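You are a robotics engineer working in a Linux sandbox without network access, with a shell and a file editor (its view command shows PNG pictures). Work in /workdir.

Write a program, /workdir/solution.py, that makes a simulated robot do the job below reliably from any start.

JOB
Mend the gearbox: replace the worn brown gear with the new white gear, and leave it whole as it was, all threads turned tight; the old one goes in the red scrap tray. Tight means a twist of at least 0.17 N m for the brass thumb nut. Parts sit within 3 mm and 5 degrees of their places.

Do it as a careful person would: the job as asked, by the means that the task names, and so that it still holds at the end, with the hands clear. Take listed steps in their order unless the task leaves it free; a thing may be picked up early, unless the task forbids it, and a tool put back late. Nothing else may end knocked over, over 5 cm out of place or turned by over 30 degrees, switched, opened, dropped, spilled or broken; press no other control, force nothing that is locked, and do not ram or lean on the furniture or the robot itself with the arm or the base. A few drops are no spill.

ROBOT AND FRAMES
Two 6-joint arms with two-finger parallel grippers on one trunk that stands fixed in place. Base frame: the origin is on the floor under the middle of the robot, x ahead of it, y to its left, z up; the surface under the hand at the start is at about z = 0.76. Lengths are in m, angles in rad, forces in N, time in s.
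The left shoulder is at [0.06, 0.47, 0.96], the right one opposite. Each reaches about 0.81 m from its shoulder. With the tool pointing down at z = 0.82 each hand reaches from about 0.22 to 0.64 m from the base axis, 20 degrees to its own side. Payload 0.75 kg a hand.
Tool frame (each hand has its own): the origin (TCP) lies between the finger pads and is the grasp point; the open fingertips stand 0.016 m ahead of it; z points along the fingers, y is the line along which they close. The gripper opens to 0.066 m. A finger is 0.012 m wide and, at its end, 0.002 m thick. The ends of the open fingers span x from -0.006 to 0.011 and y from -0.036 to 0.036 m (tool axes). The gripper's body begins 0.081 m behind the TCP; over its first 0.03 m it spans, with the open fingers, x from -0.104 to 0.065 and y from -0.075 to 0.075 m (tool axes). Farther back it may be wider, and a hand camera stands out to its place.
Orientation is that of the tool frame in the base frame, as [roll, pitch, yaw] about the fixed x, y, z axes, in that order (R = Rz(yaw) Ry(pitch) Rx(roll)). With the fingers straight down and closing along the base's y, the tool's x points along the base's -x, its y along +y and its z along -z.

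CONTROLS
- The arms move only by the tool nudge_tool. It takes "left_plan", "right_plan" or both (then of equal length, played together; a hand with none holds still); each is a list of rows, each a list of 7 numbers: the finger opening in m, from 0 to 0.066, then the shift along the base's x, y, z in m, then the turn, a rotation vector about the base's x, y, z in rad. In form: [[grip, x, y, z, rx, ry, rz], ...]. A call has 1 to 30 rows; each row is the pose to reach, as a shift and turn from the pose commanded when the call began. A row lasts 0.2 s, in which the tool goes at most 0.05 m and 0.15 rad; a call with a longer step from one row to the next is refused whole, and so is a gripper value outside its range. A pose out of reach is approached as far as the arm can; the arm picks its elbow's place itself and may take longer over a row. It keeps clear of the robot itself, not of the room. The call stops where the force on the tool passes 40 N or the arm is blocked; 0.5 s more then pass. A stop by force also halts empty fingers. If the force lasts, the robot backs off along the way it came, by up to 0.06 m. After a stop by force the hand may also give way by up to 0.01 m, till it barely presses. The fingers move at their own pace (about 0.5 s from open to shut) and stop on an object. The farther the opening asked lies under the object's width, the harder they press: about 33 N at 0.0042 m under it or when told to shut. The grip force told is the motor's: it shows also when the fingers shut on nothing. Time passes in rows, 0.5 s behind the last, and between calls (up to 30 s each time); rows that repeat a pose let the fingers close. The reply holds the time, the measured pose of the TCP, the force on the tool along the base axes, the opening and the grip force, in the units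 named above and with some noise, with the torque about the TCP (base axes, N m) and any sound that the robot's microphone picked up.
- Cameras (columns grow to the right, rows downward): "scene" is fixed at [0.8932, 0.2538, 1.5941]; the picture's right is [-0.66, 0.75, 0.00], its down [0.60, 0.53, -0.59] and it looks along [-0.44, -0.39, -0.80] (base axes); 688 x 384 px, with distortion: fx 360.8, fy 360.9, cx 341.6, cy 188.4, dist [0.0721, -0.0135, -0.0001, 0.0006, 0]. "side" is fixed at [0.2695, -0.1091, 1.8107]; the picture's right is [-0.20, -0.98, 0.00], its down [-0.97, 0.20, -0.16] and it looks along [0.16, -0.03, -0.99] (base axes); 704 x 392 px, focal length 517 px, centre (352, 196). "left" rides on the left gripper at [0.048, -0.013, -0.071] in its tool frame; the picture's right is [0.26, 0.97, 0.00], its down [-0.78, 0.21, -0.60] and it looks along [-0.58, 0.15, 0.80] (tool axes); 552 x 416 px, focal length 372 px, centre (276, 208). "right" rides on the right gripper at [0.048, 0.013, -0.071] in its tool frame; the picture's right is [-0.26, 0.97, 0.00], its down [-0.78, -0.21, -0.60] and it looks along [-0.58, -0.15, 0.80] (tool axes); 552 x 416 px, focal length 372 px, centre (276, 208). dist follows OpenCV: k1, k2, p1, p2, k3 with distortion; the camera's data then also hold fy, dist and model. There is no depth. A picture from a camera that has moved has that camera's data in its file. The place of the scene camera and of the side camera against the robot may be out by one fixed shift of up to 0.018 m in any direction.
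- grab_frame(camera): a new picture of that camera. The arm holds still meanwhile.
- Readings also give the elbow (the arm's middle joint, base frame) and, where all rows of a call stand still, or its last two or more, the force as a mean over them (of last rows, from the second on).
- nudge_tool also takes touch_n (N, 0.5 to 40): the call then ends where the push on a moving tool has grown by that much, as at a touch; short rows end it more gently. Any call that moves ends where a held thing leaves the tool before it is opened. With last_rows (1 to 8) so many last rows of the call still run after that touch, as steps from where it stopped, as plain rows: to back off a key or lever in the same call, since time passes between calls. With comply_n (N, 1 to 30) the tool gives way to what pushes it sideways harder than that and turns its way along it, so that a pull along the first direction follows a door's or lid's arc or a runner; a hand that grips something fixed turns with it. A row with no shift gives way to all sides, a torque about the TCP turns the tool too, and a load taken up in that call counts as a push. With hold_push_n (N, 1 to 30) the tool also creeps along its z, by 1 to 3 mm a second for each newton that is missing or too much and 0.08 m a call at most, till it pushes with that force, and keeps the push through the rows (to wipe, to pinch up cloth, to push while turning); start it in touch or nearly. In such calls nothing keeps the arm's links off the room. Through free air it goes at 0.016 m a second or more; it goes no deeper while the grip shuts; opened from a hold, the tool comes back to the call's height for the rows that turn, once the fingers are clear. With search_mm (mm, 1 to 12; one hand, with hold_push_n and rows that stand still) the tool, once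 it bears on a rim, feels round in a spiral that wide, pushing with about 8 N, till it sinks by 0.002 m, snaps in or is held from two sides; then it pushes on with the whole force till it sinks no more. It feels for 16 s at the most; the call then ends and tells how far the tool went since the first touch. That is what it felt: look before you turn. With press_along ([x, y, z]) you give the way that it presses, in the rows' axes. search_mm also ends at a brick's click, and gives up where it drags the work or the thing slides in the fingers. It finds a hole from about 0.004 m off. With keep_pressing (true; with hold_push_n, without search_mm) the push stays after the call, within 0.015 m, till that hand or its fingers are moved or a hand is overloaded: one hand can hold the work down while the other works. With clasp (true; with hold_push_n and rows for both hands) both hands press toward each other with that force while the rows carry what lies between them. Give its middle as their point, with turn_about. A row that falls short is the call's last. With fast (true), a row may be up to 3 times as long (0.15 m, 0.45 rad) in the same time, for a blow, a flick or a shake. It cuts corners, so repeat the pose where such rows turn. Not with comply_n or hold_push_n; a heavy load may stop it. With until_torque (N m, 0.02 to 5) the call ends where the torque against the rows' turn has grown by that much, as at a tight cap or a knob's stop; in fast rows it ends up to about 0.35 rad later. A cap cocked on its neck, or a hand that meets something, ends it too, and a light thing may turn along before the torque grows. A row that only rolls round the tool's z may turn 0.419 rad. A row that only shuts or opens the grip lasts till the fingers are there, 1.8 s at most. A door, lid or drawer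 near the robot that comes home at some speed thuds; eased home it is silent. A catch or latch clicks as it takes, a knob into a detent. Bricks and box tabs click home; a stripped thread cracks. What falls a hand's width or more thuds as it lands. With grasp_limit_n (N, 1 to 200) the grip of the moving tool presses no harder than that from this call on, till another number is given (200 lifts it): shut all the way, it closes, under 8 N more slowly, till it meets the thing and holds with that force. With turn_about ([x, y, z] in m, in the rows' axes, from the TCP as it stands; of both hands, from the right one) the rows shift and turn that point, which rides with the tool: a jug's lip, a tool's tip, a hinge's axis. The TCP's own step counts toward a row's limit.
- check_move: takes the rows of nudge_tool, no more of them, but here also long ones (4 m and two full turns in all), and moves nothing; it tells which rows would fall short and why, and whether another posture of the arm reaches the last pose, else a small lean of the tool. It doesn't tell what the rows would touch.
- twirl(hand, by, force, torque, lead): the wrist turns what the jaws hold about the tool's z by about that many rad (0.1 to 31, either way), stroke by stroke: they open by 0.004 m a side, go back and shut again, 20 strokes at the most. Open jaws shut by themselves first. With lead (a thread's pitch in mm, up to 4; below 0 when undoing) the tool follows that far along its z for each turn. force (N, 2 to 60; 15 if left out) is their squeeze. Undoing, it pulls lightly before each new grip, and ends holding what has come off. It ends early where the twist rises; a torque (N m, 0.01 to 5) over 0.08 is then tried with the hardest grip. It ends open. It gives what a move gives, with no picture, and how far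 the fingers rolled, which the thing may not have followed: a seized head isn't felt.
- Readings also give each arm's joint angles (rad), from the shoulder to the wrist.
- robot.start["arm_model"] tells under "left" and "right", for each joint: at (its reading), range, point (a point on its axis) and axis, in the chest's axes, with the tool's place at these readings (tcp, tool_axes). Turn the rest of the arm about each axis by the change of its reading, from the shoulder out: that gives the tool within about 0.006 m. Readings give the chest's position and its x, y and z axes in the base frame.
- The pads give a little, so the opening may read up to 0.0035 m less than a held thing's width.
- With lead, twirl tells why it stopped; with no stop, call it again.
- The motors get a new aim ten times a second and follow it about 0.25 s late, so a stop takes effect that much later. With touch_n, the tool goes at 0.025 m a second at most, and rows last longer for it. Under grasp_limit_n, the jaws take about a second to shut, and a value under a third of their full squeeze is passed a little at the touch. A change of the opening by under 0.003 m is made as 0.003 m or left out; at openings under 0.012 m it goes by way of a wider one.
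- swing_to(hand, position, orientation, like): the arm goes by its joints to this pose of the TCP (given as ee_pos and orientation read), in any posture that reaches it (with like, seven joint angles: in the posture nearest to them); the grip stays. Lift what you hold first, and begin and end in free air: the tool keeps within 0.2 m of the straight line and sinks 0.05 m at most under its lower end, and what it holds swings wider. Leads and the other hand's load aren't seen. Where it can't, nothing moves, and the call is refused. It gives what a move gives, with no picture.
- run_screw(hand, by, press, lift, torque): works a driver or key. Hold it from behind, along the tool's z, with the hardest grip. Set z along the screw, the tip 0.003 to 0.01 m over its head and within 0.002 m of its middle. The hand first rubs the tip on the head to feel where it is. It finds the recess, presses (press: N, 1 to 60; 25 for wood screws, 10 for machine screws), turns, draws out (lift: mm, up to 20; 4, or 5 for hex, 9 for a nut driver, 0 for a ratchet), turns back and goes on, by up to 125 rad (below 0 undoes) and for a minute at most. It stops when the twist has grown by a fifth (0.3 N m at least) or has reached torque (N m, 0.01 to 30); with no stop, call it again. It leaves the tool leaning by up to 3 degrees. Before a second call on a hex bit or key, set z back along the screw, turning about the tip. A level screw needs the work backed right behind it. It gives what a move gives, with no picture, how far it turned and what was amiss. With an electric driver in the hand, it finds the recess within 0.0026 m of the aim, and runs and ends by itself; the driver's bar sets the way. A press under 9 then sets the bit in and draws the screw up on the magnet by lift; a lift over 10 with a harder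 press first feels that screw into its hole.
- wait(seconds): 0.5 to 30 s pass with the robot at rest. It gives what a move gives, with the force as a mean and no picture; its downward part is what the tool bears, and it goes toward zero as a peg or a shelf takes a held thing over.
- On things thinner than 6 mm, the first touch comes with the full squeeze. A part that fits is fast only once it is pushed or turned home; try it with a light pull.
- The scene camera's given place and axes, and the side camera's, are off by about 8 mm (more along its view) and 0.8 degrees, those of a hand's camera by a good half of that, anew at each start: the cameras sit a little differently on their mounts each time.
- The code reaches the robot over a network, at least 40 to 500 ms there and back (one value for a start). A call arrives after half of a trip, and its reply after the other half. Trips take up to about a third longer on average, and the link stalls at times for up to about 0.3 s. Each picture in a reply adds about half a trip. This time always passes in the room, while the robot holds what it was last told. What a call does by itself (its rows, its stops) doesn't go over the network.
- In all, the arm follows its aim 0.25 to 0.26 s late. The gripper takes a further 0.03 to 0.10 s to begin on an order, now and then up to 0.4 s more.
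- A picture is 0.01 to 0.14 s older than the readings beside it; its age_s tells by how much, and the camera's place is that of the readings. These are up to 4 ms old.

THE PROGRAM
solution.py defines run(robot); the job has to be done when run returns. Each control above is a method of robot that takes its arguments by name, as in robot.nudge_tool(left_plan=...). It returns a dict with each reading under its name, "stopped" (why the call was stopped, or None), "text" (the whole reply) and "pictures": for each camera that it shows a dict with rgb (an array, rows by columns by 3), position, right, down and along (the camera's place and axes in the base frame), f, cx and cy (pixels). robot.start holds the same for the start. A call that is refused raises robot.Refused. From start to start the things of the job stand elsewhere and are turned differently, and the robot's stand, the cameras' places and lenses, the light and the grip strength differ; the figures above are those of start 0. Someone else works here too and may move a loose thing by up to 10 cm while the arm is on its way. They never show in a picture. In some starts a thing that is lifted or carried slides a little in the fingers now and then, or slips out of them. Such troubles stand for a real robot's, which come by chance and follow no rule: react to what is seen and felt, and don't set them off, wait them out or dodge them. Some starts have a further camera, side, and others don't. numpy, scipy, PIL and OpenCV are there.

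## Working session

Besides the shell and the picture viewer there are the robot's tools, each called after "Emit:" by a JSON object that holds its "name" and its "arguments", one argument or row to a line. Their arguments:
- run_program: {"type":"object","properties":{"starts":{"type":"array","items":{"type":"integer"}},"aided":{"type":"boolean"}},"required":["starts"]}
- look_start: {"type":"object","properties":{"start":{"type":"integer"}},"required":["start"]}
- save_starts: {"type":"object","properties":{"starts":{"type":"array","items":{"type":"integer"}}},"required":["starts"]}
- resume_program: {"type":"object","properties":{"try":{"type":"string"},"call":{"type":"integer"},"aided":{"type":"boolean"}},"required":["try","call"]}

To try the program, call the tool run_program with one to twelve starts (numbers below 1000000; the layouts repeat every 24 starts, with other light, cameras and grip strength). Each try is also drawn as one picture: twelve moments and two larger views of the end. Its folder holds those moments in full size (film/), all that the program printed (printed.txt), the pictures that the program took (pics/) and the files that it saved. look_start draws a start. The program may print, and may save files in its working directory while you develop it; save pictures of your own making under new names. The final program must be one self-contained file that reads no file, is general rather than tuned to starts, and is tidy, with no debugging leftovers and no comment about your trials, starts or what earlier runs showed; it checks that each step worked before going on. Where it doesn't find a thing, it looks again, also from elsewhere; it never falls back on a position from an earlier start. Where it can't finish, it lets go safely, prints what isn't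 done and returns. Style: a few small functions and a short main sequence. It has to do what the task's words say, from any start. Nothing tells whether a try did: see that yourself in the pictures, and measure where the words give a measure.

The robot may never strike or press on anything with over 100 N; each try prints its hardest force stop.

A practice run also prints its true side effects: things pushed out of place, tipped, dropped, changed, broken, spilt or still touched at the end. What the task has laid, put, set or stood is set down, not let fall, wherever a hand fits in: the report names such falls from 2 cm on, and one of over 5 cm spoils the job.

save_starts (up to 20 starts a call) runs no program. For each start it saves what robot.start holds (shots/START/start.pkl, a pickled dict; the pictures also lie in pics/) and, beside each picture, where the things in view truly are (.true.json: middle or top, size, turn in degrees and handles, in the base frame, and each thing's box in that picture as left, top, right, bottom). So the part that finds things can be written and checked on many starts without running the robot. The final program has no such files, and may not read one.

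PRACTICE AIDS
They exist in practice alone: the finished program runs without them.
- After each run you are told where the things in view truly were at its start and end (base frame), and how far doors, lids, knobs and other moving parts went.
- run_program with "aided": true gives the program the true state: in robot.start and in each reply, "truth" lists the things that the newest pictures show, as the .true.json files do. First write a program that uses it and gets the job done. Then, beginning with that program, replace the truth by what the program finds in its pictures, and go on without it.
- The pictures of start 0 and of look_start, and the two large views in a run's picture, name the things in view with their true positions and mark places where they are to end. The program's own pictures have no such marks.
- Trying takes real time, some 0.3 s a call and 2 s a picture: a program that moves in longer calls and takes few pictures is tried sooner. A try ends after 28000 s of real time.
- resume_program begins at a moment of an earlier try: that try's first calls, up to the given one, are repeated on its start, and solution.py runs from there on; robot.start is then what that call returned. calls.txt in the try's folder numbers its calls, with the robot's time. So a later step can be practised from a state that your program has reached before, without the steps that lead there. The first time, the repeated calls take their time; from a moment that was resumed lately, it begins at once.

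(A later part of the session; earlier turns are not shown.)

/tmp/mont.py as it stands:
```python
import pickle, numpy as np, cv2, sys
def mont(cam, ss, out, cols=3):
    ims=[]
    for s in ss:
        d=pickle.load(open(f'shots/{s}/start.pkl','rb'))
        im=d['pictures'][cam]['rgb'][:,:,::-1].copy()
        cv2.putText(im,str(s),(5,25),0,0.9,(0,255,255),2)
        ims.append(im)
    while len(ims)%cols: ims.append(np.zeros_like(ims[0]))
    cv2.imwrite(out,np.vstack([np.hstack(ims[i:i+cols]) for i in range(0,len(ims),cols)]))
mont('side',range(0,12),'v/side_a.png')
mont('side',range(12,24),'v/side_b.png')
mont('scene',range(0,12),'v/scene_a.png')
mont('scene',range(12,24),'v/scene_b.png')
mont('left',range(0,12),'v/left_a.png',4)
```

```bash
cd /workdir && cat src/e_job.py
```

```text
# ---------------------------------------------------------------- the job

class Job:
    """The steps of the repair. One hand does the work; the other only brings things within its reach."""

    def __init__(self, robot):
        self.hands = [Hand(robot, "right"), Hand(robot, "left")]
        self.hands[0].other, self.hands[1].other = self.hands[::-1]
        self.box = Gearbox()
        self.chart = self.tray = None

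    @property
    def hand(self):
        return self.hands[0]

    def prepare(self):
        """Finds the gearbox, gives the work to the nearer hand and charts the table."""
        for hand in self.hands:
            hand.swing(hand.facing((0.3, 0.52 * hand.sign, 1.03)))
            hand.mount = hand.find_fingers(hand.look())[0]
        find_gearbox(self.hands, self.box)
        self.hands.sort(key=lambda hand: self.farthest_nut(hand, self.box.pose))
        calibrate(self.hand, self.box)
        self.chart = survey(self.hand, self.box)
        self.tray = red_square(self.chart, self.chart.wood())
        if self.tray is None:
            self.tray = find_tray(self.hand, self.box, self.chart.wood(), apply(self.box.pose, (0.12, -0.15, -0.086)))

    # ------------------------------------------------------------ choosing places and grips

    def farthest_nut(self, hand, frame):
        return max(hand.radius(apply(frame, (nut.x, 0, 0))) for nut in self.box.nuts)

    def effort(self, hand, target):
        """How awkward a pose of the tool is."""
        ridge = apply(inv(target), self.box.ridge())
        body = (ridge[:, 2] < -0.07) & (abs(ridge[:, 0] + 0.02) < 0.1) & (abs(ridge[:, 1]) < 0.09)
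        x, y, z = untwist(inv(hand.facing(target[:3, 3])) @ target)[3:]
        return 40 * max(0, hand.stretch(target) - 0.545) + 0.15 * abs(z) + 0.5 * np.hypot(x, y) + 5 * body.any()

    def easiest(self, hand, targets):
        return min(targets, key=lambda target: self.effort(hand, target))

    def attitude(self, part):
        """The roll and the least lean with which the hand can move a part all along its pin."""
        top = self.box.on_pin(part, 0.02 if part.shape is NUT else 0.038)
        roll = wrap(heading(self.hand.facing(top[:3, 3]) @ DOWN) - heading(top))
        if part.shape is not NUT:
            roll = np.pi * (abs(roll) > np.pi / 2)  # the jaws go across the gearbox
        return roll, min(np.arange(-0.5, 0.01, 0.01),
                         key=lambda lean: 100 * max(0, self.hand.stretch(top @ part.grasp(roll, lean)) - REACH) - lean)

    def tool_on(self, part, z):
        """The tool's pose that grips a part at this height on its pin."""
        return self.box.on_pin(part, z) @ part.grasp(*self.attitude(part))

    def plate_cells(self, frame, margin):
        local = apply(inv(frame), self.chart.points)[..., :2] / MM
        return (abs(local - [62, 16]) < np.array([138, 60]) + margin / MM).all(-1)

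    def free_spot(self, part, helper=None):
        """A bare place on the table where a part can be set down and picked up again."""
        points, hand = self.chart.points, self.hand
        mask = self.chart.bare() & ~self.plate_cells(self.box.pose, 0.005)
        mask &= norm(points[..., :2] - self.tray[:2], axis=-1) > 0.07
        for other in self.box.parts:
            if other is not part and other.pose is not None and not other.fitted:
                mask &= norm(points[..., :2] - other.pose[:2, 3], axis=-1) > (0.07 if other.shape is COVER else 0.025)
        spare = self.chart.room(mask) - (0.07 if part.shape is COVER else 0.025)
        ridge = norm(points[..., None, :2] - self.box.ridge()[:, :2], axis=-1).min(-1)
        cost = (30 * np.maximum(0, 0.008 - spare) - 3 * np.minimum(spare, 0.03) + 5 * np.maximum(0, 0.15 - ridge)
                + 10 * np.maximum(0, abs(hand.radius(points) - 0.39) - 0.13) + 0.3 * ridge)
        if helper:
            cost += 4 * np.maximum(0, helper.radius(points) - 0.54)
        return points.reshape(-1, 3)[cost.argmin()]

    # ------------------------------------------------------------ looking

    def inspect(self):
        """Makes sure where the gearbox is, from well above it."""
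        hand, box = self.hand, self.box
        hand.opening = hand.opening if hand.part else 0.066
        view = hand.look_at(box.pose[:3, 3], 0.2)
        for found, share in (view.track(box.shape(), box.pose, UPRIGHT, 80), (None, None)):
            found, share = (found, share) if found is not None else spot_gearbox(view, box)
            if share > 0.58:
                box.pose = level(found)
                return
        find_gearbox([hand], box, [box.pose[:3, 3]])

    def sighted(self, view, unsure=None):
        if not sight(view, self.box, unsure):
            raise Setback("the gearbox is not where it was")
        return self.box.pose

    def check_hold(self, hand, view):
        """Measures how the held part sits in the fingers, and screens it off in the picture."""
        slack = np.array([2 * MM] * 3 + [0.004, 0.004, 0.05])
        guess = hand.tool @ hand.hold
        found, share = view.fit(hand.part.shape, guess, slack, (4, 3, 2, 2))
        if share < 0.6:
            guesses = [hand.tool @ shift(z=0.012) @ turn(y=a) @ shift(z=-0.012) @ hand.hold for a in (0, -0.25, 0.25)]
            found, share = max((found, share + 0.1), view.match(hand.part.shape, guesses, 40), key=lambda fit: fit[1])
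        if share > 0.5:
            hand.hold = inv(hand.tool) @ found
        local = inv(hand.mount) @ hand.hold
        view.blinds = view.blinds + [planes @ inv(local) - [0, 0, 0, 2.5 * MM] for planes in hand.part.shape.solids]

    # ------------------------------------------------------------ taking and laying down

    def close_in(self, hand, part, measure, target):
        """Brings the open fingers around a part; measure(view) gives the pose wanted."""
        hand.opening = part.opening
        hand.travel(shift(z=0.045) @ target)
        self.descend(hand, part, measure)

    def descend(self, hand, part, measure):
        hover = shift(z=0.022)
        target = hand.servo(hover @ measure(hand.look()), lambda: hover @ measure(hand.look()), 1.5 * MM, 3 * MM)
        target = inv(hover) @ target
        hand.line(target)
        if hand.tool[2, 3] > target[2, 3] + 2 * MM:
            hand.line(target)
        if norm(gap(hand.tool, target)[:3]) > 5 * MM:
            raise Setback(f"the fingers don't get around the {part.name}")

    def seize(self, hand, part, found):
        hand.grip(0)
        if abs(hand.width - part.width) > 3 * MM:
            raise Setback(f"the fingers missed the {part.name}")
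        hand.part, hand.hold = part, inv(hand.tool) @ found
        hand.hold[1, 3] = 0
        self.check_hold(hand, hand.look())

    def let_go(self, hand):
        part, part.pose = hand.part, hand.tool @ hand.hold
        hand.part = None
        hand.grip(min(0.066, part.opening + (0 if part.fitted else 0.01)))
        return part

    def pick(self, hand, part, grasp, slack):
        def measure(view):
            found, share = view.track(part.shape, part.pose, slack, 50)
            if share < 0.45:
                raise Setback(f"the {part.name} is not where it was")
            part.pose = level(found) if slack is UPRIGHT else found
            return part.pose @ grasp

        self.close_in(hand, part, measure, part.pose @ grasp)
        self.seize(hand, part, part.pose)
        hand.line(shift(z=0.02) @ hand.tool)

    def set_down(self, hand, place):
        """Lowers the held part until it stands on something, and lets it go."""
        target = self.easiest(hand, [shift(*place) @ turn(z=a) @ inv(hand.hold) for a in np.arange(36) * np.pi / 18])
        hand.travel(shift(z=0.028) @ target)
        self.check_hold(hand, hand.look())
        for _ in range(3):
            hand.go(shift(z=-0.016) @ target, step=0.004, touch_n=5)
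            if (hand.tool @ hand.hold)[2, 3] < place[2] + (0.006 if hand is self.hand else 0.012):
                break
        else:
            raise Setback(f"something is in the {hand.part.name}'s way")
        part = self.let_go(hand)
        hand.line(hand.tool @ shift(z=-0.04))
        found, share = hand.look().track(part.shape, level(part.pose))
        part.pose = level(found if share > 0.45 else part.pose)

    def stage(self, part):
        """Finds a loose part and, where need be, stands it upright within the working hand's reach."""
        find_part(self.hands, self.box, part)
        if tilt(part.pose) < 0.15 and self.hand.radius(part.pose[:3, 3]) < 0.535:
            return
        options = []
        for hand in self.hands:
            spot = self.free_spot(part, None if hand is self.hand else hand)
            for lean in np.arange(-0.6, 0.61, 0.15):
                end = min(self.effort(hand, shift(*spot) @ part.grasp(a, lean)) for a in np.arange(24) * np.pi / 12)
                options += [(end + abs(lean) + self.effort(hand, part.pose @ grasp), hand, grasp, spot)
                            for grasp in (part.grasp(a, lean) for a in np.arange(24) * np.pi / 12)]
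        _, hand, grasp, spot = min(options, key=lambda option: option[0])
        self.pick(hand, part, grasp, FREE)
        self.set_down(hand, spot)

    def fetch(self, part):
        """Gets a part into the working hand, from the gearbox or from the table."""
        if self.hand.part is part:
            return
        if part.fitted:
            self.unscrew(part) if part.shape is NUT else self.pull_off(part)
            return
        roll, lean = self.attitude(part)
        rolls = [roll] if part.shape is COVER else np.arange(24) * np.pi / 12
        grasp = min((part.grasp(a, lean) for a in rolls), key=lambda g: self.effort(self.hand, part.pose @ g))
        self.pick(self.hand, part, grasp, UPRIGHT)

    # ------------------------------------------------------------ taking apart

    def close_in_on_pin(self, part):
        def measure(view):
            self.sighted(view)
            return self.tool_on(part, part.seat)

        self.inspect()
        self.close_in(self.hand, part, measure, self.tool_on(part, part.seat))

    def pull_off(self, part):
        hand = self.hand
        self.close_in_on_pin(part)
        self.seize(hand, part, self.box.on_pin(part, part.seat))
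        part.fitted = False
        for _ in range(3):
            hand.line(self.over_pin(part, 0.038))
            if self.height(part) > 0.033:
                return
        raise Setback(f"the {part.name} doesn't come off")

    def nut_height(self, view, nut, guess):
        self.sighted(view, nut)
        found, share = view.track(NUT, self.box.on_pin(nut, guess), ON_PIN, 15)
        if share < 0.4:
            raise Setback("the thumb nut is not on its stud")
        return found[2, 3] - self.box.pose[2, 3]

    def centre_on(self, nut, roll, height):
        """Rolls the open fingers, brings them back around a nut if they have strayed, and tells its height."""
        hand = self.hand
        hand.relax()
        hand.roll_to(roll)
        height = self.nut_height(hand.look(), nut, height)
        target = self.tool_on(nut, height) @ turn(z=roll)
        miss = gap(hand.tool, target)
        log("   NUT %.2f" % (height / MM), miss[:3] / MM, np.degrees(miss[3:]))
        if norm(miss[:2]) > 3.5 * MM or abs(miss[2]) > 3 * MM:
            hand.line(shift(z=0.022) @ target)
            self.descend(hand, nut, lambda view: self.tool_on(nut, self.nut_height(view, nut, height)) @ turn(z=roll))
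            hand.relax()
        return height

    def stroke(self, nut, angle, **options):
        """Grips lightly, turns and opens."""
        rows = self.hand.rolling(angle)
        self.hand.send([STILL] + rows + rows[-1:] * 2, [0] * (len(rows) + 2) + [nut.opening], grasp_limit_n=RUN, **options)

    def unscrew(self, nut):
        self.close_in_on_pin(nut)
        height = self.centre_on(nut, SWEEP / 2, 0.0)
        for _ in range(16):
            self.stroke(nut, -SWEEP)
            before, height = height, self.centre_on(nut, SWEEP / 2, height)
            if height > 4 * MM and height - before < 0.45 * MM:
                if self.lift_nut(nut, self.centre_on(nut, 0, height)):
                    return
                self.centre_on(nut, SWEEP / 2, height)
        raise Setback("the thumb nut doesn't come off")

    def lift_nut(self, nut, height):
        hand = self.hand
        self.seize(hand, nut, self.box.on_pin(nut, height))
        start = hand.tool
        hand.line(shift(z=0.008) @ start)
        if hand.tool[2, 3] < start[2, 3] + 0.004:
            hand.line(start)
            self.let_go(hand)
            return False
        nut.fitted = False
        hand.line(self.over_pin(nut, 0.024))
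        return True

    def take_off(self, part):
        self.fetch(part)
        self.set_down(self.hand, self.free_spot(part))

    def scrap(self, part):
        hand = self.hand
        if hand.part is None:
            hand.opening = 0.066
            self.tray = find_tray(hand, self.box, self.chart.wood(), self.tray)
        self.fetch(part)
        self.set_down(hand, np.r_[self.tray[:2], TABLE + 0.004])
        hand.opening = 0.066
        self.tray = find_tray(hand, self.box, self.chart.wood(), self.tray)
        if norm(part.pose[:2, 3] - self.tray[:2]) > 0.04:
            raise Setback("the worn gear is not in the tray")

    # ------------------------------------------------------------ putting together

    def over_pin(self, part, z):
        """The tool's pose that has the held part on its pin's axis, at a height in the gearbox."""
        frame, hold = self.box.on_pin(part, z), self.hand.hold
        if part.shape is not COVER:
            frame = frame @ turn(z=heading(self.tool_on(part, z)) - heading(frame @ inv(hold)))
        return frame @ inv(hold)

    def height(self, part):
        return (inv(self.box.pose) @ self.hand.tool @ self.hand.hold)[2, 3]

    def thread_on(self, part):
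        """Gets the held part's bore over the tip of its pin."""
        hand, hover = self.hand, part.tip + 3.5 * MM

        def measure():
            view = hand.look()
            self.check_hold(hand, view)
            if part.shape is not COVER:
                self.sighted(view)
            return self.over_pin(part, hover)

        hand.travel(hand.raised(self.over_pin(part, 0.05)))
        for _ in range(3):
            hand.settle(shift(z=0.012) @ measure())
            hand.servo(measure(), measure, 0.6 * MM, 1.5 * MM, again=True)
            hand.line(self.over_pin(part, part.tip - 7 * MM), step=0.002)
            if self.height(part) > part.tip - 3 * MM:
                hand.send([STILL] * 2, hold_push_n=5, search_mm=5)
            off = norm(gap(hand.tool, self.over_pin(part, 0))[:2])
            if self.height(part) < part.tip - 3 * MM and off < 3 * MM:
                return
            hand.line(self.over_pin(part, part.tip + 0.018))
        raise Setback(f"the {part.name} doesn't go on")

    def press_home(self, part):
        hand = self.hand
        for wiggle in (0, 0.06, -0.06, 0.12):
            hand.line(self.over_pin(part, part.seat - 3 * MM) @ turn(z=wiggle))
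            if self.height(part) < part.seat + 1.3 * MM:
                return
            if part.shape is COVER:
                hand.send([STILL] * 2, hold_push_n=6, search_mm=3)
        raise Setback(f"the {part.name} doesn't go home")

    def confirm(self, part):
        """Lets go of a fitted part and looks whether it sits in its place."""
        hand, box = self.hand, self.box
        part.fitted = True
        if hand.part:
            self.let_go(hand)
        hand.relax()
        hand.line(shift(z=0.04) @ hand.tool)
        view = hand.look()
        seat = self.sighted(view, None if part.shape is COVER else part) @ shift(part.x, 0, part.seat)
        found, share = view.match(part.shape, [seat], 2, ON_PIN)
        log("   CONFIRM", part.name, untwist(inv(seat) @ found)[:3] / MM, share)

    def screw_on(self, nut):
        hand = self.hand
        height, nut.fitted = self.height(nut), True
        self.let_go(hand)
        height = self.centre_on(nut, -SWEEP / 2, height)
        for _ in range(20):
            push = dict(hold_push_n=4, press_along=[0, 0, -1]) if height > 5 * MM else {}
            self.stroke(nut, SWEEP, **push)
            before, height = height, self.centre_on(nut, -SWEEP / 2, height)
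            if height < 1.2 * MM and before - height < 0.4 * MM:
                return self.tighten(nut, height)
        raise Setback("the thumb nut doesn't run down")

    def tighten(self, nut, height):
        hand = self.hand
        for force in (12, 20, 200):
            self.centre_on(nut, -0.4, height)
            hand.opening = 0
            hand.send([STILL] * 2, grasp_limit_n=force)
            for k in range(6):
                hand.send(hand.rolling(0.12, 0.06) + hand.rolling(0.12)[-1:] * 2)
                log("   TORQUE", force, k, "%.3f %.3f" % (hand.reading("torque") @ hand.axis, hand.roll), hand.reading("finger_force"))
            hand.grip(nut.opening)
            hand.relax()

    def put_on(self, part):
        if part.shape is COVER:
            self.hand.travel(self.hand.raised(self.tool_on(part, 0.03)))
            self.sighted(self.hand.look())
        self.fetch(part)
        self.thread_on(part)
        self.screw_on(part) if part.shape is NUT else self.press_home(part)
        self.confirm(part)

    def withdraw(self):
        for hand in self.hands:
            hand.rest()


SWEEP = 5.39
RUN = 15
ON_PIN = np.array([1 * MM, 1 * MM, 5 * MM, 0.003, 0.003, 0.05])


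def steps(job):
    box = job.box
    off = [box.knob, *box.nuts, box.cover, box.collar]
    return ([(job.prepare,), (job.stage, box.new)]
            + [(job.take_off, part) for part in off] + [(job.scrap, box.worn)]
            + [(job.put_on, part) for part in [box.new] + off[::-1]] + [(job.withdraw,)])


def run(robot):
    job = Job(robot)
    for step, *parts in steps(job):
        step(*parts)
```

```bash
cd /workdir && cat src/z_dev.py build.py lg.sh tools.py mont.py; ls runs
```

```text
# ================= DEV WRAPPER =================
import pickle, time, traceback, sys, base64
np.set_printoptions(precision=2, suppress=True, linewidth=170)
LOG = open('log.txt', 'w', buffering=1)
ST = dict(calls=0, pics=0, t=0.0, job=None, truth=None)
def log(*a): print('[%d p%d t%.0f]' % (ST['calls'], ST['pics'], ST['t']), *a, file=LOG)
_print = print
def print(*a, **k):
    if not k: log(*a)
    _print(*a, **k)
class Spy:
    def __init__(s, robot): s.robot = robot; s.start = robot.start; s.Refused = robot.Refused
    def __getattr__(s, name):
        def call(**kw):
            r = getattr(s.robot, name)(**kw); ST['calls'] += 1; ST['t'] = r.get('time', ST['t'])
            if name == 'grab_frame': ST['truth'] = r.get('truth')
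            if r.get('stopped'): log('      STOP', r['stopped'][:150])
            snd = [l for l in r.get('text', '').split('\n') if 'sound' in l or 'heard' in l]
            if snd: log('      SOUND', snd)
            return r
        return call
def state(h):
    job = ST['job']; T = h.tool; inbox = job.box.pose is not None and norm(T[:2, 3] - job.box.pose[:2, 3]) < .075
    L = inv(job.box.pose) @ T if inbox else T
    return '%s %s %s z%s F%s w%.1f' % (h.side[0], 'G' if inbox else 'W', np.round(L[:3, 3] * 1000, 1), np.round(np.degrees(L[:2, 2]), 1), h.reading('force'), h.width * 1000)
def trace(cls, name, show):
    f = getattr(cls, name)
    def g(s, *a, **k):
        r = f(s, *a, **k); m = show(s, r, *a, **k)
        if m: log(m)
        return r
    setattr(cls, name, g)
for n in ('line', 'settle'): trace(Hand, n, lambda s, r, T, *a, n=n, **k: '    %s miss %s %s' % (n, np.round(-gap(s.tool, T)[:3] * 1000, 1), state(s)))
trace(Hand, 'grip', lambda s, r, *a, **k: '    grip ' + state(s) + ' ff %.1f' % s.reading('finger_force'))
trace(Hand, 'send', lambda s, r, *a, **k: k and k != dict(grasp_limit_n=200) and '    send %s %s M%s q6 %.2f' % (k, state(s), s.reading('torque'), s.roll))
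trace(Job, 'check_hold', lambda s, r, h, v: '    hold %s tilt %s' % (h.hold[:3, 3] * 1000, np.degrees(h.hold[:2, 2])))
trace(Job, 'free_spot', lambda s, r, part, *a: '  spot %s %s' % (part.name, r * 1000))
_look = Hand.look
def look(s):
    v = _look(s); ST['pics'] += 1; v.number = ST['pics']; v.marks = []
    job = ST['job']
    pickle.dump(dict(rgb=cv2.imencode('.png', v.rgb)[1], f=v.focal, camera=v.camera, tool=s.tool, mount=s.mount, width=s.width, side=s.side, truth=ST['truth'],
                     box=job.box.pose, fitted=[p.fitted for p in job.box.parts], part=s.part and s.part.name, hold=s.hold, call=ST['calls'], reply={k: x for k, x in s.reply.items() if k not in ('pictures', 'text', 'truth')}), open('v%03d.pkl' % v.number, 'wb'))
    return v
Hand.look = look
MOVES = []
_line = Hand.line
def line(s, T, *a, **k):
    d = dict(side=s.side, q0=s.joints, f0=s.reading('force'), m0=s.reading('torque'), want=s.inverse(T), part=s.part and s.part.name, fitted=s.part and s.part.fitted, call=ST['calls'], model=s.model)
    r = _line(s, T, *a, **k); MOVES.append(dict(d, q1=s.joints, f1=s.reading('force'), m1=s.reading('torque'))); pickle.dump(MOVES, open('moves.pkl', 'wb'))
    return r
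Hand.line = line
DEPTH = [0]
def shape_name(shape): return {id(globals()[k]): k for k in ('GEAR', 'COLLAR', 'NUT', 'KNOB', 'COVER')}.get(id(shape), 'box' if shape.posts else 'fingers')
def overlay(v, shape, P, share):
    if not hasattr(v, 'im'): v.im = cv2.resize(v.rgb[:, :, ::-1], None, fx=1.5, fy=1.5, interpolation=cv2.INTER_CUBIC); v.n = 0
    for u in v.edges(shape, inv(v.camera) @ P)[1]: cv2.circle(v.im, tuple((((u + .5) * 1.5 - .5) * 16).astype(int)), 12, (0, 255, 0) if share > .55 else (255, 0, 255), -1, cv2.LINE_AA, 4)
    v.n += 1; cv2.putText(v.im, '%s %.2f' % (shape_name(shape), share), (5, 610 - 22 * v.n), 0, .7, (0, 255, 255), 2); cv2.imwrite('o%03d.jpg' % v.number, v.im)
def outer(name):
    f = getattr(View, name)
    def g(s, shape, *a, **k):
        DEPTH[0] += 1
        try: r = f(s, shape, *a, **k)
        finally: DEPTH[0] -= 1
        if not DEPTH[0]:
            overlay(s, shape, *r); log('      %s %s %.2f at %s tilt %.1f yaw %.1f' % (name, shape_name(shape), r[1], np.round(r[0][:3, 3] * 1000, 1), np.degrees(tilt(r[0])), np.degrees(heading(r[0]))))
        return r
    setattr(View, name, g)
for n in ('fit', 'match', 'track'): outer(n)
def chart_picture(job):
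    c = job.chart
    with np.errstate(all='ignore'): im = np.nan_to_num(np.nanmedian(c.layers, 0)).clip(0, 255).astype(np.uint8)[:, :, ::-1].copy()
    for b in cv2.findContours(c.bare(), cv2.RETR_LIST, cv2.CHAIN_APPROX_NONE)[0]: im[b[:, 0, 1], b[:, 0, 0]] = (0, 255, 0)
    for P in [job.box.pose]: im[c.cell(apply(P, contour(PLATE, 0)[:, :3]))] = (255, 255, 0)
    for p in [p.pose[:3, 3] for p in job.box.parts if p.pose is not None and not p.fitted] + [job.tray]: cv2.circle(im, tuple(int(k) for k in c.cell(p)[::-1]), 4, (255, 0, 255), 1)
    cv2.imwrite('chart.png', im[::-1, ::-1])
def dump(job, k):
    hs = [(h.robot, h.reply) for h in job.hands]
    def plain(o): return {a: b for a, b in o.__dict__.items() if a not in ('robot', 'reply', 'shape', 'part', 'other')}
    pickle.dump(dict(step=k, calls=ST['calls'], hands=[dict(plain(h), part=h.part and job.box.parts.index(h.part)) for h in job.hands], parts=[plain(p) for p in job.box.parts], box=job.box.pose,
                     job={a: b for a, b in job.__dict__.items() if a not in ('hands', 'box', 'chart')}, chart=job.chart and job.chart.layers.astype(np.float16)), open('state%02d.pkl' % k, 'wb'))
def restore(robot, d):
    robot.start = dict(robot.start, arm_model={h['side']: h['model'] for h in d['hands']})
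    job = Job(robot); job.hands.sort(key=lambda h: h.side != d['hands'][0]['side'])
    for p, x in zip(job.box.parts, d['parts']): p.pose, p.fitted = x['pose'], x['fitted']
    for h, x in zip(job.hands, d['hands']): h.__dict__.update(x); h.part = None if x['part'] is None else job.box.parts[x['part']]
    job.box.pose = d['box']; job.__dict__.update(d['job'])
    if d['chart'] is not None: job.chart = Chart(); job.chart.layers = d['chart'].astype(np.float32)
    ST['calls'] = d['calls']
    return job
def run(robot):
    import warnings; warnings.simplefilter('ignore'); cv2.setNumThreads(1)
    robot = Spy(robot); t0 = time.time()
    job = restore(robot, RESUME) if RESUME else Job(robot); ST['job'] = job
    try:
        for k, (step, *parts) in enumerate(steps(job)):
            if k < (RESUME['step'] if RESUME else 0): continue
            if k >= LAST: break
            dump(job, k); log('STEP', k, step.__name__, *[p.name for p in parts], 'real %.0f cpu %.0f' % (time.time() - t0, time.process_time()))
            (job.attempt if hasattr(job, 'attempt') else lambda f, *a: f(*a))(step, *parts)
            if job.chart: chart_picture(job)
            if k < 2: log('  offsets', np.degrees(job.hand.offsets), 'mount', job.hand.mount[:3, 3] * 1000, 'box', job.box.pose[:3, 3] * 1000, np.degrees(heading(job.box.pose)), 'tray', job.tray)
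        print('DONE real %.0f' % (time.time() - t0))
    except Exception as e:
        log(traceback.format_exc()); print('FAILED in step', k, repr(e))
import sys,pickle,base64,zlib,glob,argparse
p=argparse.ArgumentParser(); p.add_argument('--final',action='store_true'); p.add_argument('--resume'); p.add_argument('--last',type=int,default=99); p.add_argument('--extra'); a=p.parse_args()
src=''.join(open(f).read() for f in sorted(glob.glob('src/[a-y]_*.py')))
open('core.py','w').write(src)
if not a.final:
    src+=open('src/z_dev.py').read()+f'\nLAST={a.last}\nRESUME=None\n'
    if a.resume:
        raw=open(a.resume,'rb').read(); print('resume at call',pickle.loads(raw)['calls'])
        src+='import zlib\nRESUME=pickle.loads(zlib.decompress(base64.b64decode(%r)))\n'%base64.b64encode(zlib.compress(raw))
    if a.extra: src+=open(a.extra).read()
open('solution.py','w').write(src)
#!/bin/bash
# lg.sh run from-pattern [lines]
sed -n "/$2/,\$p" runs/$1/log.txt | grep -v "fingers 0\|^  File\|^    [a-z~^(]\|Traceback" | cut -c1-165 | head -${3:-60}
import pickle,cv2,numpy as np
from core import *
np.set_printoptions(precision=2,suppress=True,linewidth=170)
def load(run,n):
    d=pickle.load(open(f'runs/{run}/v{n:03d}.pkl','rb'))
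    rgb=cv2.imdecode(d['rgb'],1)
    v=View(dict(rgb=rgb,f=d['f'],cx=276,cy=208),d['camera'],[p@d['mount'] for p in finger_solids(d['width'])])
    return v,d
def zoom(v,shape,P,size=60,k=6,dots=True,centre=None):
    c=v.pixel(apply(inv(v.camera)@P,np.array([centre if centre is not None else (0,0,0.01)])))[0].astype(int)
    pad=np.pad(v.rgb,((200,200),(200,200),(0,0)))
    im=pad[c[1]-size+200:c[1]+size+200,c[0]-size+200:c[0]+size+200,::-1]
    im=cv2.resize(im,None,fx=k,fy=k,interpolation=cv2.INTER_CUBIC)
    if dots:
        pts,spot,normal=v.edges(shape,inv(v.camera)@P)
        found,trust=v.nearest_edges(spot,normal,2)
        good=(abs(((found-spot)*normal).sum(1))<0.8)&(trust>0.3)
        for u,g in zip(spot,good): cv2.circle(im,tuple((((u-c+size+.5)*k-.5)*16).astype(int)),24,(0,200,0) if g else (255,0,255),-1,cv2.LINE_AA,4)
    return im
def grid(ims,cols,out='v/a.png'):
    ims=list(ims)
    while len(ims)%cols: ims.append(np.zeros_like(ims[0]))
    cv2.imwrite(out,np.vstack([np.hstack(ims[i:i+cols]) for i in range(0,len(ims),cols)]))
import sys, cv2, numpy as np, os
def mont(files,out,cols=3,scale=1.0,rot=False,crop=None):
    ims=[]
    for f in files:
        im=cv2.imread(f)
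        if crop: im=im[crop[1]:crop[3],crop[0]:crop[2]]
        if rot: im=im[::-1,::-1].copy()
        im=cv2.resize(im,None,fx=scale,fy=scale,interpolation=cv2.INTER_CUBIC)
        cv2.putText(im,os.path.basename(f)[:-4],(5,18),0,0.6,(0,255,255),2)
        ims.append(im)
    H=max(i.shape[0] for i in ims); W=max(i.shape[1] for i in ims)
    ims=[np.pad(i,((0,H-i.shape[0]),(0,W-i.shape[1]),(0,0))) for i in ims]
    while len(ims)%cols: ims.append(np.zeros_like(ims[0]))
    cv2.imwrite(out,np.vstack([np.hstack(ims[i:i+cols]) for i in range(0,len(ims),cols)]))
if __name__=='__main__':
    mont(sys.argv[4:],sys.argv[1],int(sys.argv[2]),float(sys.argv[3]))
003_start1
004_start1
004_start2
005_start1
005_start6
006_start2
007_start2
008_start2
009_start2
010_start2
011_start2
011_start9
012_start2
012_start9
013_start2
014_start2
015_start2
016_start2
017_start2
018_start0
018_start1
018_start2
018_start3
019_start1
019_start18
019_start2
020_start1
020_start18
020_start2
021_start2
```

```bash
cd /workdir && ./lg.sh 020_start2 "STEP 3" 150; ls runs/020_start2 | grep state; ls runs/020_start1 | grep state; ls runs/020_start18 | grep state
```

```text
[79 p33 t153] STEP 3 take_off thumb nut real 193 cpu 20
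[81 p34 t157]       track box 0.93 at [ 492.1 -145.6  843.2] tilt 0.1 yaw -101.5
[83 p35 t159]       track box 0.87 at [ 492.2 -145.8  843.4] tilt 0.1 yaw -101.5
[84 p35 t162]     settle miss [ 0.4 -1.  -0.3] r G [46.9  0.6 45.8] z[-0.2  0.1] F[1.1 1.5 3.9] w36.0
[85 p36 t162]       track box 0.80 at [ 492.4 -146.   843.3] tilt 0.1 yaw -101.5
[86 p36 t165]     line miss [1.6 0.2 2.4] r G [45.5  1.5 26.5] z[-0.2  0.1] F[ 1.2 -0.2  2.8] w36.0
[87 p36 t166]     line miss [ 0.5 -1.5 -0.2] r G [47.4  0.8 23.9] z[0.2 0.2] F[ 6.6  4.  -0.5] w36.0
[90 p37 t170]       track box 0.75 at [ 492.7 -145.   842.8] tilt 0.1 yaw -101.6
[90 p37 t170]       track NUT 0.78 at [ 484.1 -189.8  844. ] tilt 0.1 yaw -101.6
[90 p37 t170]    NUT 1.20 [-0.56  1.77  1.22] [ 0.27  0.3  -0.09]
[91 p37 t174]     send {'grasp_limit_n': 15} r G [47.   0.3 24.6] z[0.1 0.4] F[0.7 0.5 0.5] w35.4 M[ 0.1  -0.04 -0.13] q6 -2.68
[94 p38 t179]       track box 0.82 at [ 493.2 -145.   843.5] tilt 0.2 yaw -101.7
[94 p38 t179]       track NUT 0.81 at [ 484.2 -189.6  845. ] tilt 0.0 yaw -101.7
[94 p38 t179]    NUT 1.47 [1.06 0.79 1.59] [ 0.34  0.18 -1.2 ]
[95 p38 t184]     send {'grasp_limit_n': 15} r G [47.2  0.2 24.7] z[0.2 0.4] F[ 0.7  0.5 -0.9] w35.7 M[-0.14  0.01 -0.1 ] q6 -2.70
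[98 p39 t189]       track box 0.82 at [ 492.7 -144.9  843. ] tilt 0.1 yaw -101.7
[98 p39 t189]       track NUT 0.81 at [ 484.2 -189.6  845.8] tilt 0.1 yaw -101.7
[98 p39 t189]    NUT 2.85 [-0.51  1.1   1.45] [ 0.3   0.36 -0.65]
[99 p39 t194]     send {'grasp_limit_n': 15} r G [46.7  0.2 26. ] z[0.3 0.4] F[ 0.2 -0.6  0. ] w36.2 M[-0.02  0.09 -0.14] q6 -2.68
[102 p40 t198]       track box 0.85 at [ 492.5 -145.1  842.9] tilt 0.1 yaw -101.5
[102 p40 t198]       track NUT 0.79 at [ 484.1 -189.9  846.4] tilt 0.0 yaw -101.5
[102 p40 t198]    NUT 3.50 [-0.51 -0.18  1.13] [ 0.04  0.6  -1.42]
[103 p40 t203]     send {'grasp_limit_n': 15} r G [46.6  1.3 27.2] z[0.  0.7] F[ 1.4  0.7 -1.6] w36.2 M[ 0.07 -0.06 -0.14] q6 -2.70
[106 p41 t208]       track box 0.88 at [ 492.7 -145.2  843. ] tilt 0.1 yaw -101.7
[106 p41 t208]       track NUT 0.78 at [ 484.1 -189.8  847.6] tilt 0.1 yaw -101.7
[106 p41 t208]    NUT 4.63 [-0.71  0.27  1.48] [-0.06  0.52 -1.19]
[107 p41 t213]     send {'grasp_limit_n': 15} r G [46.4  0.8 27.7] z[-0.   0.5] F[-0.9 -0.1 -0.1] w36.0 M[ 0.02 -0.02 -0.13] q6 -2.70
[110 p42 t217]       track box 0.81 at [ 492.5 -145.3  843. ] tilt 0.1 yaw -101.6
[110 p42 t217]       track NUT 0.76 at [ 484.  -190.1  848.3] tilt 0.0 yaw -101.6
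[110 p42 t217]    NUT 5.32 [-1.3  -0.08  1.15] [-0.03  0.83 -0.8 ]
[111 p42 t222]     send {'grasp_limit_n': 15} r G [46.5  2.1 28.8] z[-0.2  0.8] F[ 7.4  4.7 -0.6] w35.7 M[-0.02  0.09 -0.17] q6 -2.69
[114 p43 t227]       track box 0.79 at [ 492.7 -145.1  842.8] tilt 0.1 yaw -101.6
[114 p43 t227]       track NUT 0.80 at [ 484.2 -189.8  849.2] tilt 0.1 yaw -101.6
[114 p43 t227]    NUT 6.40 [-1.18  0.46  1.07] [-0.08  0.74 -1.08]
[115 p43 t232]     send {'grasp_limit_n': 15} r G [46.1  1.5 30.1] z[-0.3  0.7] F[-8.1 -4.4 -1.2] w35.7 M[ 0.13 -0.04 -0.14] q6 -2.70
[118 p44 t236]       track box 0.85 at [ 492.6 -145.1  843.1] tilt 0.1 yaw -101.6
[118 p44 t236]       track NUT 0.81 at [ 484.1 -189.8  850.1] tilt 0.0 yaw -101.6
[118 p44 t236]    NUT 7.03 [-1.5   0.4   1.14] [-0.01  0.88 -0.91]
[119 p44 t241]     send {'grasp_limit_n': 15} r G [45.9  0.9 30. ] z[-0.4  0.8] F[-0.6 -0.4 -1.1] w35.7 M[ 0.01 -0.09 -0.13] q6 -2.70
[122 p45 t246]       track box 0.83 at [ 492.8 -145.1  843. ] tilt 0.1 yaw -101.6
[122 p45 t246]       track NUT 0.81 at [ 484.1 -189.9  850.3] tilt 0.1 yaw -101.6
[122 p45 t246]    NUT 7.29 [-0.43 -0.05  1.45] [-0.29  0.84 -0.62]
[125 p46 t250]       track box 0.76 at [ 492.1 -145.7  843.5] tilt 0.2 yaw -101.3
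[125 p46 t250]       track NUT 0.77 at [ 482.3 -191.2  849.7] tilt 0.0 yaw -101.3
[125 p46 t250]    NUT 6.22 [-0.65 -0.43  0.79] [-0.06  0.79  0.69]
[126 p46 t252]     grip r G [45.1  1.2 30.1] z[-0.4  0.9] F[0.4 0.1 1. ] w23.8 ff 33.1
[127 p47 t252]       fit NUT 0.70 at [ 482.7 -191.   850.6] tilt 0.1 yaw -101.3
[127 p47 t252]     hold [ 2.22  0.4  22.91] tilt [-1.   -0.36]
[128 p47 t253]     line miss [1.6 1.4 3. ] r G [43.5  2.5 41. ] z[-0.8  1.1] F[ 0.8  0.3 -5.4] w23.8
[129 p47 t255]     line miss [0.  0.7 0.6] r G [44.2  1.4 47.6] z[-0.6  1. ] F[ 4.7  3.3 -4. ] w23.8
[129 p47 t255]   spot thumb nut [ 353. -419.  760.]
[131 p48 t259]       fit NUT 0.80 at [ 358.2 -415.   809.7] tilt 2.6 yaw -119.8
[131 p48 t259]     hold [ 2.33  0.3  22.91] tilt [-1.04 -0.33]
[132 p48 t263]       STOP stopped in row 15 (right hand): the force on the tool changed by as much as was asked; the commanded pose now lies on the row's line, as fa
[132 p48 t263]     send {'touch_n': 5} r W [ 356.  -416.8  782.1] z[1.6 0.2] F[2.4 0.  1.8] w23.8 M[-0.02  0.04  0.02] q6 -0.07
[133 p48 t264]     grip r W [ 355.1 -417.6  782.4] z[ 1.4 -0.1] F[-1.  -1.2 -1. ] w45.8 ff 0.0
[134 p48 t267]     line miss [ 0.3  0.2 -1.4] r W [ 354.4 -417.4  821. ] z[ 1.3 -0. ] F[-1.3 -0.2 -5.7] w45.8
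[135 p49 t267]       track NUT 0.87 at [ 354.3 -416.9  759.2] tilt 0.5 yaw -119.9
[135 p49 t267] STEP 4 take_off thumb nut real 345 cpu 22
[137 p50 t271]       track box 0.92 at [ 492.2 -145.7  842.9] tilt 0.1 yaw -101.5
[139 p51 t273]       track box 0.91 at [ 492.3 -145.8  843.2] tilt 0.2 yaw -101.6
[140 p51 t276]     settle miss [-0.5  2.   0.7] r G [-47.4  -1.2  47.2] z[-2.8  2.3] F[0.  0.2 0.6] w35.7
[141 p52 t276]       track box 0.89 at [ 492.7 -146.   843.2] tilt 0.2 yaw -101.4
[142 p52 t279]     settle miss [-0.9  1.   0.4] r G [-46.3  -1.4  46.9] z[-2.4  1.7] F[-2.4 -1.5  1.8] w35.7
[143 p53 t279]       track box 0.87 at [ 492.4 -145.8  843.2] tilt 0.1 yaw -101.5
[144 p53 t282]     line miss [ 0.4 -0.9  1. ] r G [-44.7   0.2  25.5] z[-1.9  1.9] F[1.  1.  4.2] w35.7
[147 p54 t285]       track box 0.91 at [ 493.2 -145.1  842.6] tilt 0.1 yaw -101.4
[147 p54 t285]       track NUT 0.80 at [502.7 -99.7 843.3] tilt 0.1 yaw -101.4
[147 p54 t285]    NUT 0.71 [-0.71  0.57 -9.64] [ 1.37 -0.4  -0.63]
[148 p54 t287]     line miss [-0.9  1.1 -0. ] r G [-46.4  -1.5  47.2] z[-2.3  1.7] F[12.2 11.8 -2. ] w35.7
[149 p55 t287]       track box 0.90 at [ 493.  -145.1  842.6] tilt 0.2 yaw -101.5
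[149 p55 t287]       track NUT 0.81 at [502.6 -99.7 843.3] tilt 0.1 yaw -101.5
[150 p55 t290]     settle miss [-1.6 -1.8 -5.2] r G [-43.4  -1.6  42. ] z[-1.7  1.6] F[-0.2 -1.1  2.9] w35.7
[151 p56 t290]       track box 0.92 at [ 493.  -145.1  842.9] tilt 0.1 yaw -101.4
[151 p56 t290]       track NUT 0.78 at [502.5 -99.7 843.5] tilt 0.1 yaw -101.4
[152 p56 t293]     settle miss [ 0.5 -0.1 -1.4] r G [-45.6   0.2  45.8] z[-2.2  1.5] F[3.9 3.9 3.3] w35.7
[153 p57 t293]       track box 0.92 at [ 493.2 -145.2  842.8] tilt 0.2 yaw -101.4
[153 p57 t293]       track NUT 0.88 at [502.8 -99.7 843.7] tilt 0.1 yaw -101.4
[154 p57 t296]     line miss [-1.  -0.8  0.4] r G [-44.6  -1.2  25.7] z[-2.3  1.5] F[-2.5 -2.2  1.7] w35.7
[156 p57 t302]     send {'grasp_limit_n': 15} r G [-43.6  -2.1  26.4] z[-2.7  1.1] F[-9.7 -8.4 -1.9] w36.0 M[ 0.06 -0.09 -0.14] q6 -2.70
[159 p58 t306]       track box 0.91 at [ 493.  -145.1  842.7] tilt 0.1 yaw -101.4
[159 p58 t306]       track NUT 0.81 at [502.6 -99.5 844.4] tilt 0.1 yaw -101.4
[159 p58 t306]    NUT 1.67 [ 1.62  1.42 -7.16] [ 0.02  0.26 -0.12]
[160 p58 t309]     line miss [ 0.1  1.2 -0.8] r G [-46.7  -0.5  47.4] z[-2.4  1.8] F[-15.8 -12.   -1. ] w36.0
[161 p59 t309]       track box 0.93 at [ 493.3 -144.7  842.8] tilt 0.2 yaw -101.4
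[161 p59 t309]       track NUT 0.81 at [502.7 -99.2 844.4] tilt 0.1 yaw -101.4
[162 p59 t312]     settle miss [ 0.4 -0.1  3.7] r G [-45.5   0.1  51.8] z[-2.3  2. ] F[2.1 1.6 2.8] w36.0
[163 p60 t312]       track box 0.91 at [ 493.1 -145.1  843.1] tilt 0.2 yaw -101.4
[163 p60 t312]       track NUT 0.83 at [502.6 -99.6 844.7] tilt 0.0 yaw -101.4
[164 p60 t314]     settle miss [-0.9  0.  -1.8] r G [-45.4  -1.2  46.4] z[-2.2  1.7] F[-0.2 -0.7  1.6] w36.0
[165 p61 t314]       track box 0.92 at [ 492.9 -144.9  842.7] tilt 0.2 yaw -101.5
[165 p61 t314]       track NUT 0.86 at [502.5 -99.5 844.4] tilt 0.1 yaw -101.5
[166 p61 t317]     line miss [-0.8 -0.8 -2.5] r G [-44.6  -1.   23.7] z[-2.   1.7] F[1.7 1.6 3.4] w36.0
[168 p61 t323]     send {'grasp_limit_n': 15} r G [-44.3  -0.1  28.2] z[-2.7  1.1] F[-12.1  -9.1  -1.9] w35.7 M[ 0.07 -0.03 -0.16] q6 -2.69
[171 p62 t328]       track box 0.92 at [ 492.9 -145.2  842.8] tilt 0.1 yaw -101.4
[171 p62 t328]       track NUT 0.86 at [502.4 -99.7 845. ] tilt 0.1 yaw -101.4
[171 p62 t328]    NUT 2.20 [-0.12  0.95 -7.64] [-0.06  0.37 -0.24]
[172 p62 t330]     line miss [ 1.1  1.  -0.9] r G [-46.8   0.5  47.8] z[-2.7  2.1] F[-8.  -6.9 -3.5] w35.7
[173 p63 t330]       track box 0.92 at [ 493.1 -145.   842.9] tilt 0.2 yaw -101.4
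[173 p63 t330]       track NUT 0.81 at [502.5 -99.6 845.2] tilt 0.1 yaw -101.4
[174 p63 t333]     settle miss [-0.1 -1.7 -1.6] r G [-43.8  -0.2  47.3] z[-1.7  1.5] F[-3.  -3.1  2.4] w35.7
[175 p64 t333]       track box 0.94 at [ 493.  -145.1  842.9] tilt 0.1 yaw -101.5
[175 p64 t333]       track NUT 0.85 at [502.4 -99.7 845.1] tilt 0.0 yaw -101.5
[176 p64 t336]     settle miss [-0.3 -0.1 -2. ] r G [-45.4  -0.6  46.7] z[-2.1  1.6] F[ 1.2 -0.6  1.6] w35.7
[177 p65 t336]       track box 0.91 at [ 493.  -145.2  842.9] tilt 0.2 yaw -101.5
[177 p65 t336]       track NUT 0.83 at [502.6 -99.8 845.2] tilt 0.1 yaw -101.5
[178 p65 t338]     line miss [-0.5 -0.5 -2. ] r G [-45.   -0.8  24.9] z[-1.9  1.6] F[3.4 2.7 3. ] w35.7
[180 p65 t344]     send {'grasp_limit_n': 15} r G [-44.2  -0.2  28.2] z[-2.9  1.1] F[-4.2 -2.6 -0.2] w35.7 M[-0.02  0.12 -0.04] q6 -2.70
[183 p66 t349]       track box 0.92 at [ 493.2 -145.1  843. ] tilt 0.1 yaw -101.5
[183 p66 t349]       track NUT 0.87 at [502.6 -99.7 845.9] tilt 0.1 yaw -101.5
[183 p66 t349]    NUT 2.87 [-1.77  2.44 -8.38] [-0.46  0.58  0.34]
[184 p66 t351]     line miss [-0.2 -0.1 -2.9] r G [-45.4  -0.5  46.5] z[-2.1  1.5] F[-9.8 -9.2 -1.3] w35.7
[185 p67 t351]       track box 0.90 at [ 493.2 -145.   842.8] tilt 0.2 yaw -101.5
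[185 p67 t351]       track NUT 0.84 at [502.7 -99.6 845.9] tilt 0.0 yaw -101.5
[186 p67 t354]     settle miss [ 0.1  0.2 -0.2] r G [-45.7  -0.3  49.5] z[-2.1  1.9] F[2.  2.  2.8] w35.7
[187 p68 t354]       track box 0.90 at [ 492.9 -145.1  842.8] tilt 0.2 yaw -101.5
[187 p68 t354]       track NUT 0.85 at [502.4 -99.7 845.9] tilt 0.0 yaw -101.5
[188 p68 t357]     line miss [-0.9 -0.8 -2.4] r G [-44.6  -1.1  25.2] z[-2.   1.8] F[1.2 1.3 3.1] w35.7
[190 p68 t363]     send {'grasp_limit_n': 15} r G [-45.8   0.2  27.1] z[-3.   1.1] F[ 3.1  3.6 -0.2] w35.7 M[-0.11  0.06 -0.13] q6 -2.70
[193 p69 t368]       track box 0.91 at [ 492.9 -145.3  842.6] tilt 0.2 yaw -101.4
[193 p69 t368]       track NUT 0.77 at [502.5 -99.8 846.6] tilt 0.0 yaw -101.4
[193 p69 t368]    NUT 3.97 [ 1.15 -1.61 -5.32] [-0.31  0.35 -0.65]
[194 p69 t370]     line miss [0.1 2.6 0.5] r G [-48.1  -0.8  51. ] z[-2.5  2. ] F[-7.3 -6.  -2.6] w35.7
[195 p70 t370]       track box 0.90 at [ 493.1 -144.8  842.9] tilt 0.2 yaw -101.4
[195 p70 t370]       track NUT 0.80 at [502.6 -99.4 847. ] tilt 0.1 yaw -101.4
[196 p70 t373]     settle miss [ 1.1 -1.9 -0.5] r G [-43.9   1.   50.1] z[-2.1  1.9] F[2.4 2.8 3.1] w35.7
[197 p71 t373]       track box 0.91 at [ 493.  -145.   842.8] tilt 0.2 yaw -101.5
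[197 p71 t373]       track NUT 0.85 at [502.5 -99.6 846.7] tilt 0.0 yaw -101.5
[198 p71 t376]     settle miss [ 0.  -0.  -0.2] r G [-45.5  -0.4  50.2] z[-2.5  1.6] F[1.1 0.8 1.9] w35.7
[199 p72 t376]       track box 0.92 at [ 493.1 -145.   842.8] tilt 0.2 yaw -101.4
[199 p72 t376]       track NUT 0.87 at [502.6 -99.6 847. ] tilt 0.1 yaw -101.4
[200 p72 t379]     line miss [ 0.7 -1.7 -0.1] r G [-44.    0.7  28.6] z[-1.7  1.6] F[1.9 1.1 3.1] w35.7
[202 p72 t384]     send {'grasp_limit_n': 15} r G [-44.   -0.2  30.7] z[-2.5  1. ] F[-11.4  -8.8  -0.9] w35.7 M[ 0.11 -0.02 -0.15] q6 -2.70
[205 p73 t389]       track box 0.92 at [ 493.  -145.2  842.8] tilt 0.1 yaw -101.5
[205 p73 t389]       track NUT 0.84 at [502.5 -99.7 847.5] tilt 0.0 yaw -101.5
[205 p73 t389]    NUT 4.67 [ -0.78   0.76 -11.29] [-0.08  0.74 -0.18]
[206 p73 t391]     line miss [0.9 1.7 2. ] r G [-47.4   0.2  53.2] z[-2.6  2. ] F[-11.2  -9.3  -1.3] w35.7
[207 p74 t391]       track box 0.89 at [ 493.  -145.1  843. ] tilt 0.1 yaw -101.5
[207 p74 t391]       track NUT 0.79 at [502.5 -99.6 848. ] tilt 0.0 yaw -101.5
[208 p74 t394]     settle miss [ 1.6 -0.7  0.3] r G [-45.1   1.3  51.8] z[-2.3  1.9] F[1.8 2.2 2.7] w35.7
[209 p75 t394]       track box 0.90 at [ 493.  -145.1  842.8] tilt 0.2 yaw -101.5
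[209 p75 t394]       track NUT 0.86 at [502.5 -99.6 847.9] tilt 0.1 yaw -101.5
[210 p75 t397]     settle miss [-1.3  0.3 -1.5] r G [-45.6  -1.7  50.1] z[-2.1  1.6] F[-2.1 -1.9  1.2] w35.7
[211 p76 t397]       track box 0.91 at [ 493.  -145.2  842.7] tilt 0.2 yaw -101.5
[211 p76 t397]       track NUT 0.81 at [502.6 -99.7 847.6] tilt 0.1 yaw -101.5
[212 p76 t400]     line miss [-1.5  0.  -2.2] r G [-45.3  -1.8  27.2] z[-1.9  1.5] F[1.3 2.2 4. ] w35.7
[214 p76 t406]     send {'grasp_limit_n': 15} r G [-44.2  -0.3  30.4] z[-2.6  1. ] F[-9.4 -8.1 -3.2] w35.7 M[ 0.11 -0.03 -0.08] q6 -2.70
[217 p77 t411]       track box 0.93 at [ 493.  -145.3  842.7] tilt 0.1 yaw -101.5
[217 p77 t411]       track NUT 0.81 at [502.5 -99.8 848.3] tilt 0.1 yaw -101.5
[217 p77 t411]    NUT 5.60 [ 0.92  2.37 -4.93] [-0.06  0.05 -0.14]
state00.pkl
state01.pkl
state02.pkl
state03.pkl
state04.pkl
state00.pkl
state01.pkl
state02.pkl
state00.pkl
state01.pkl
state02.pkl
state03.pkl
```

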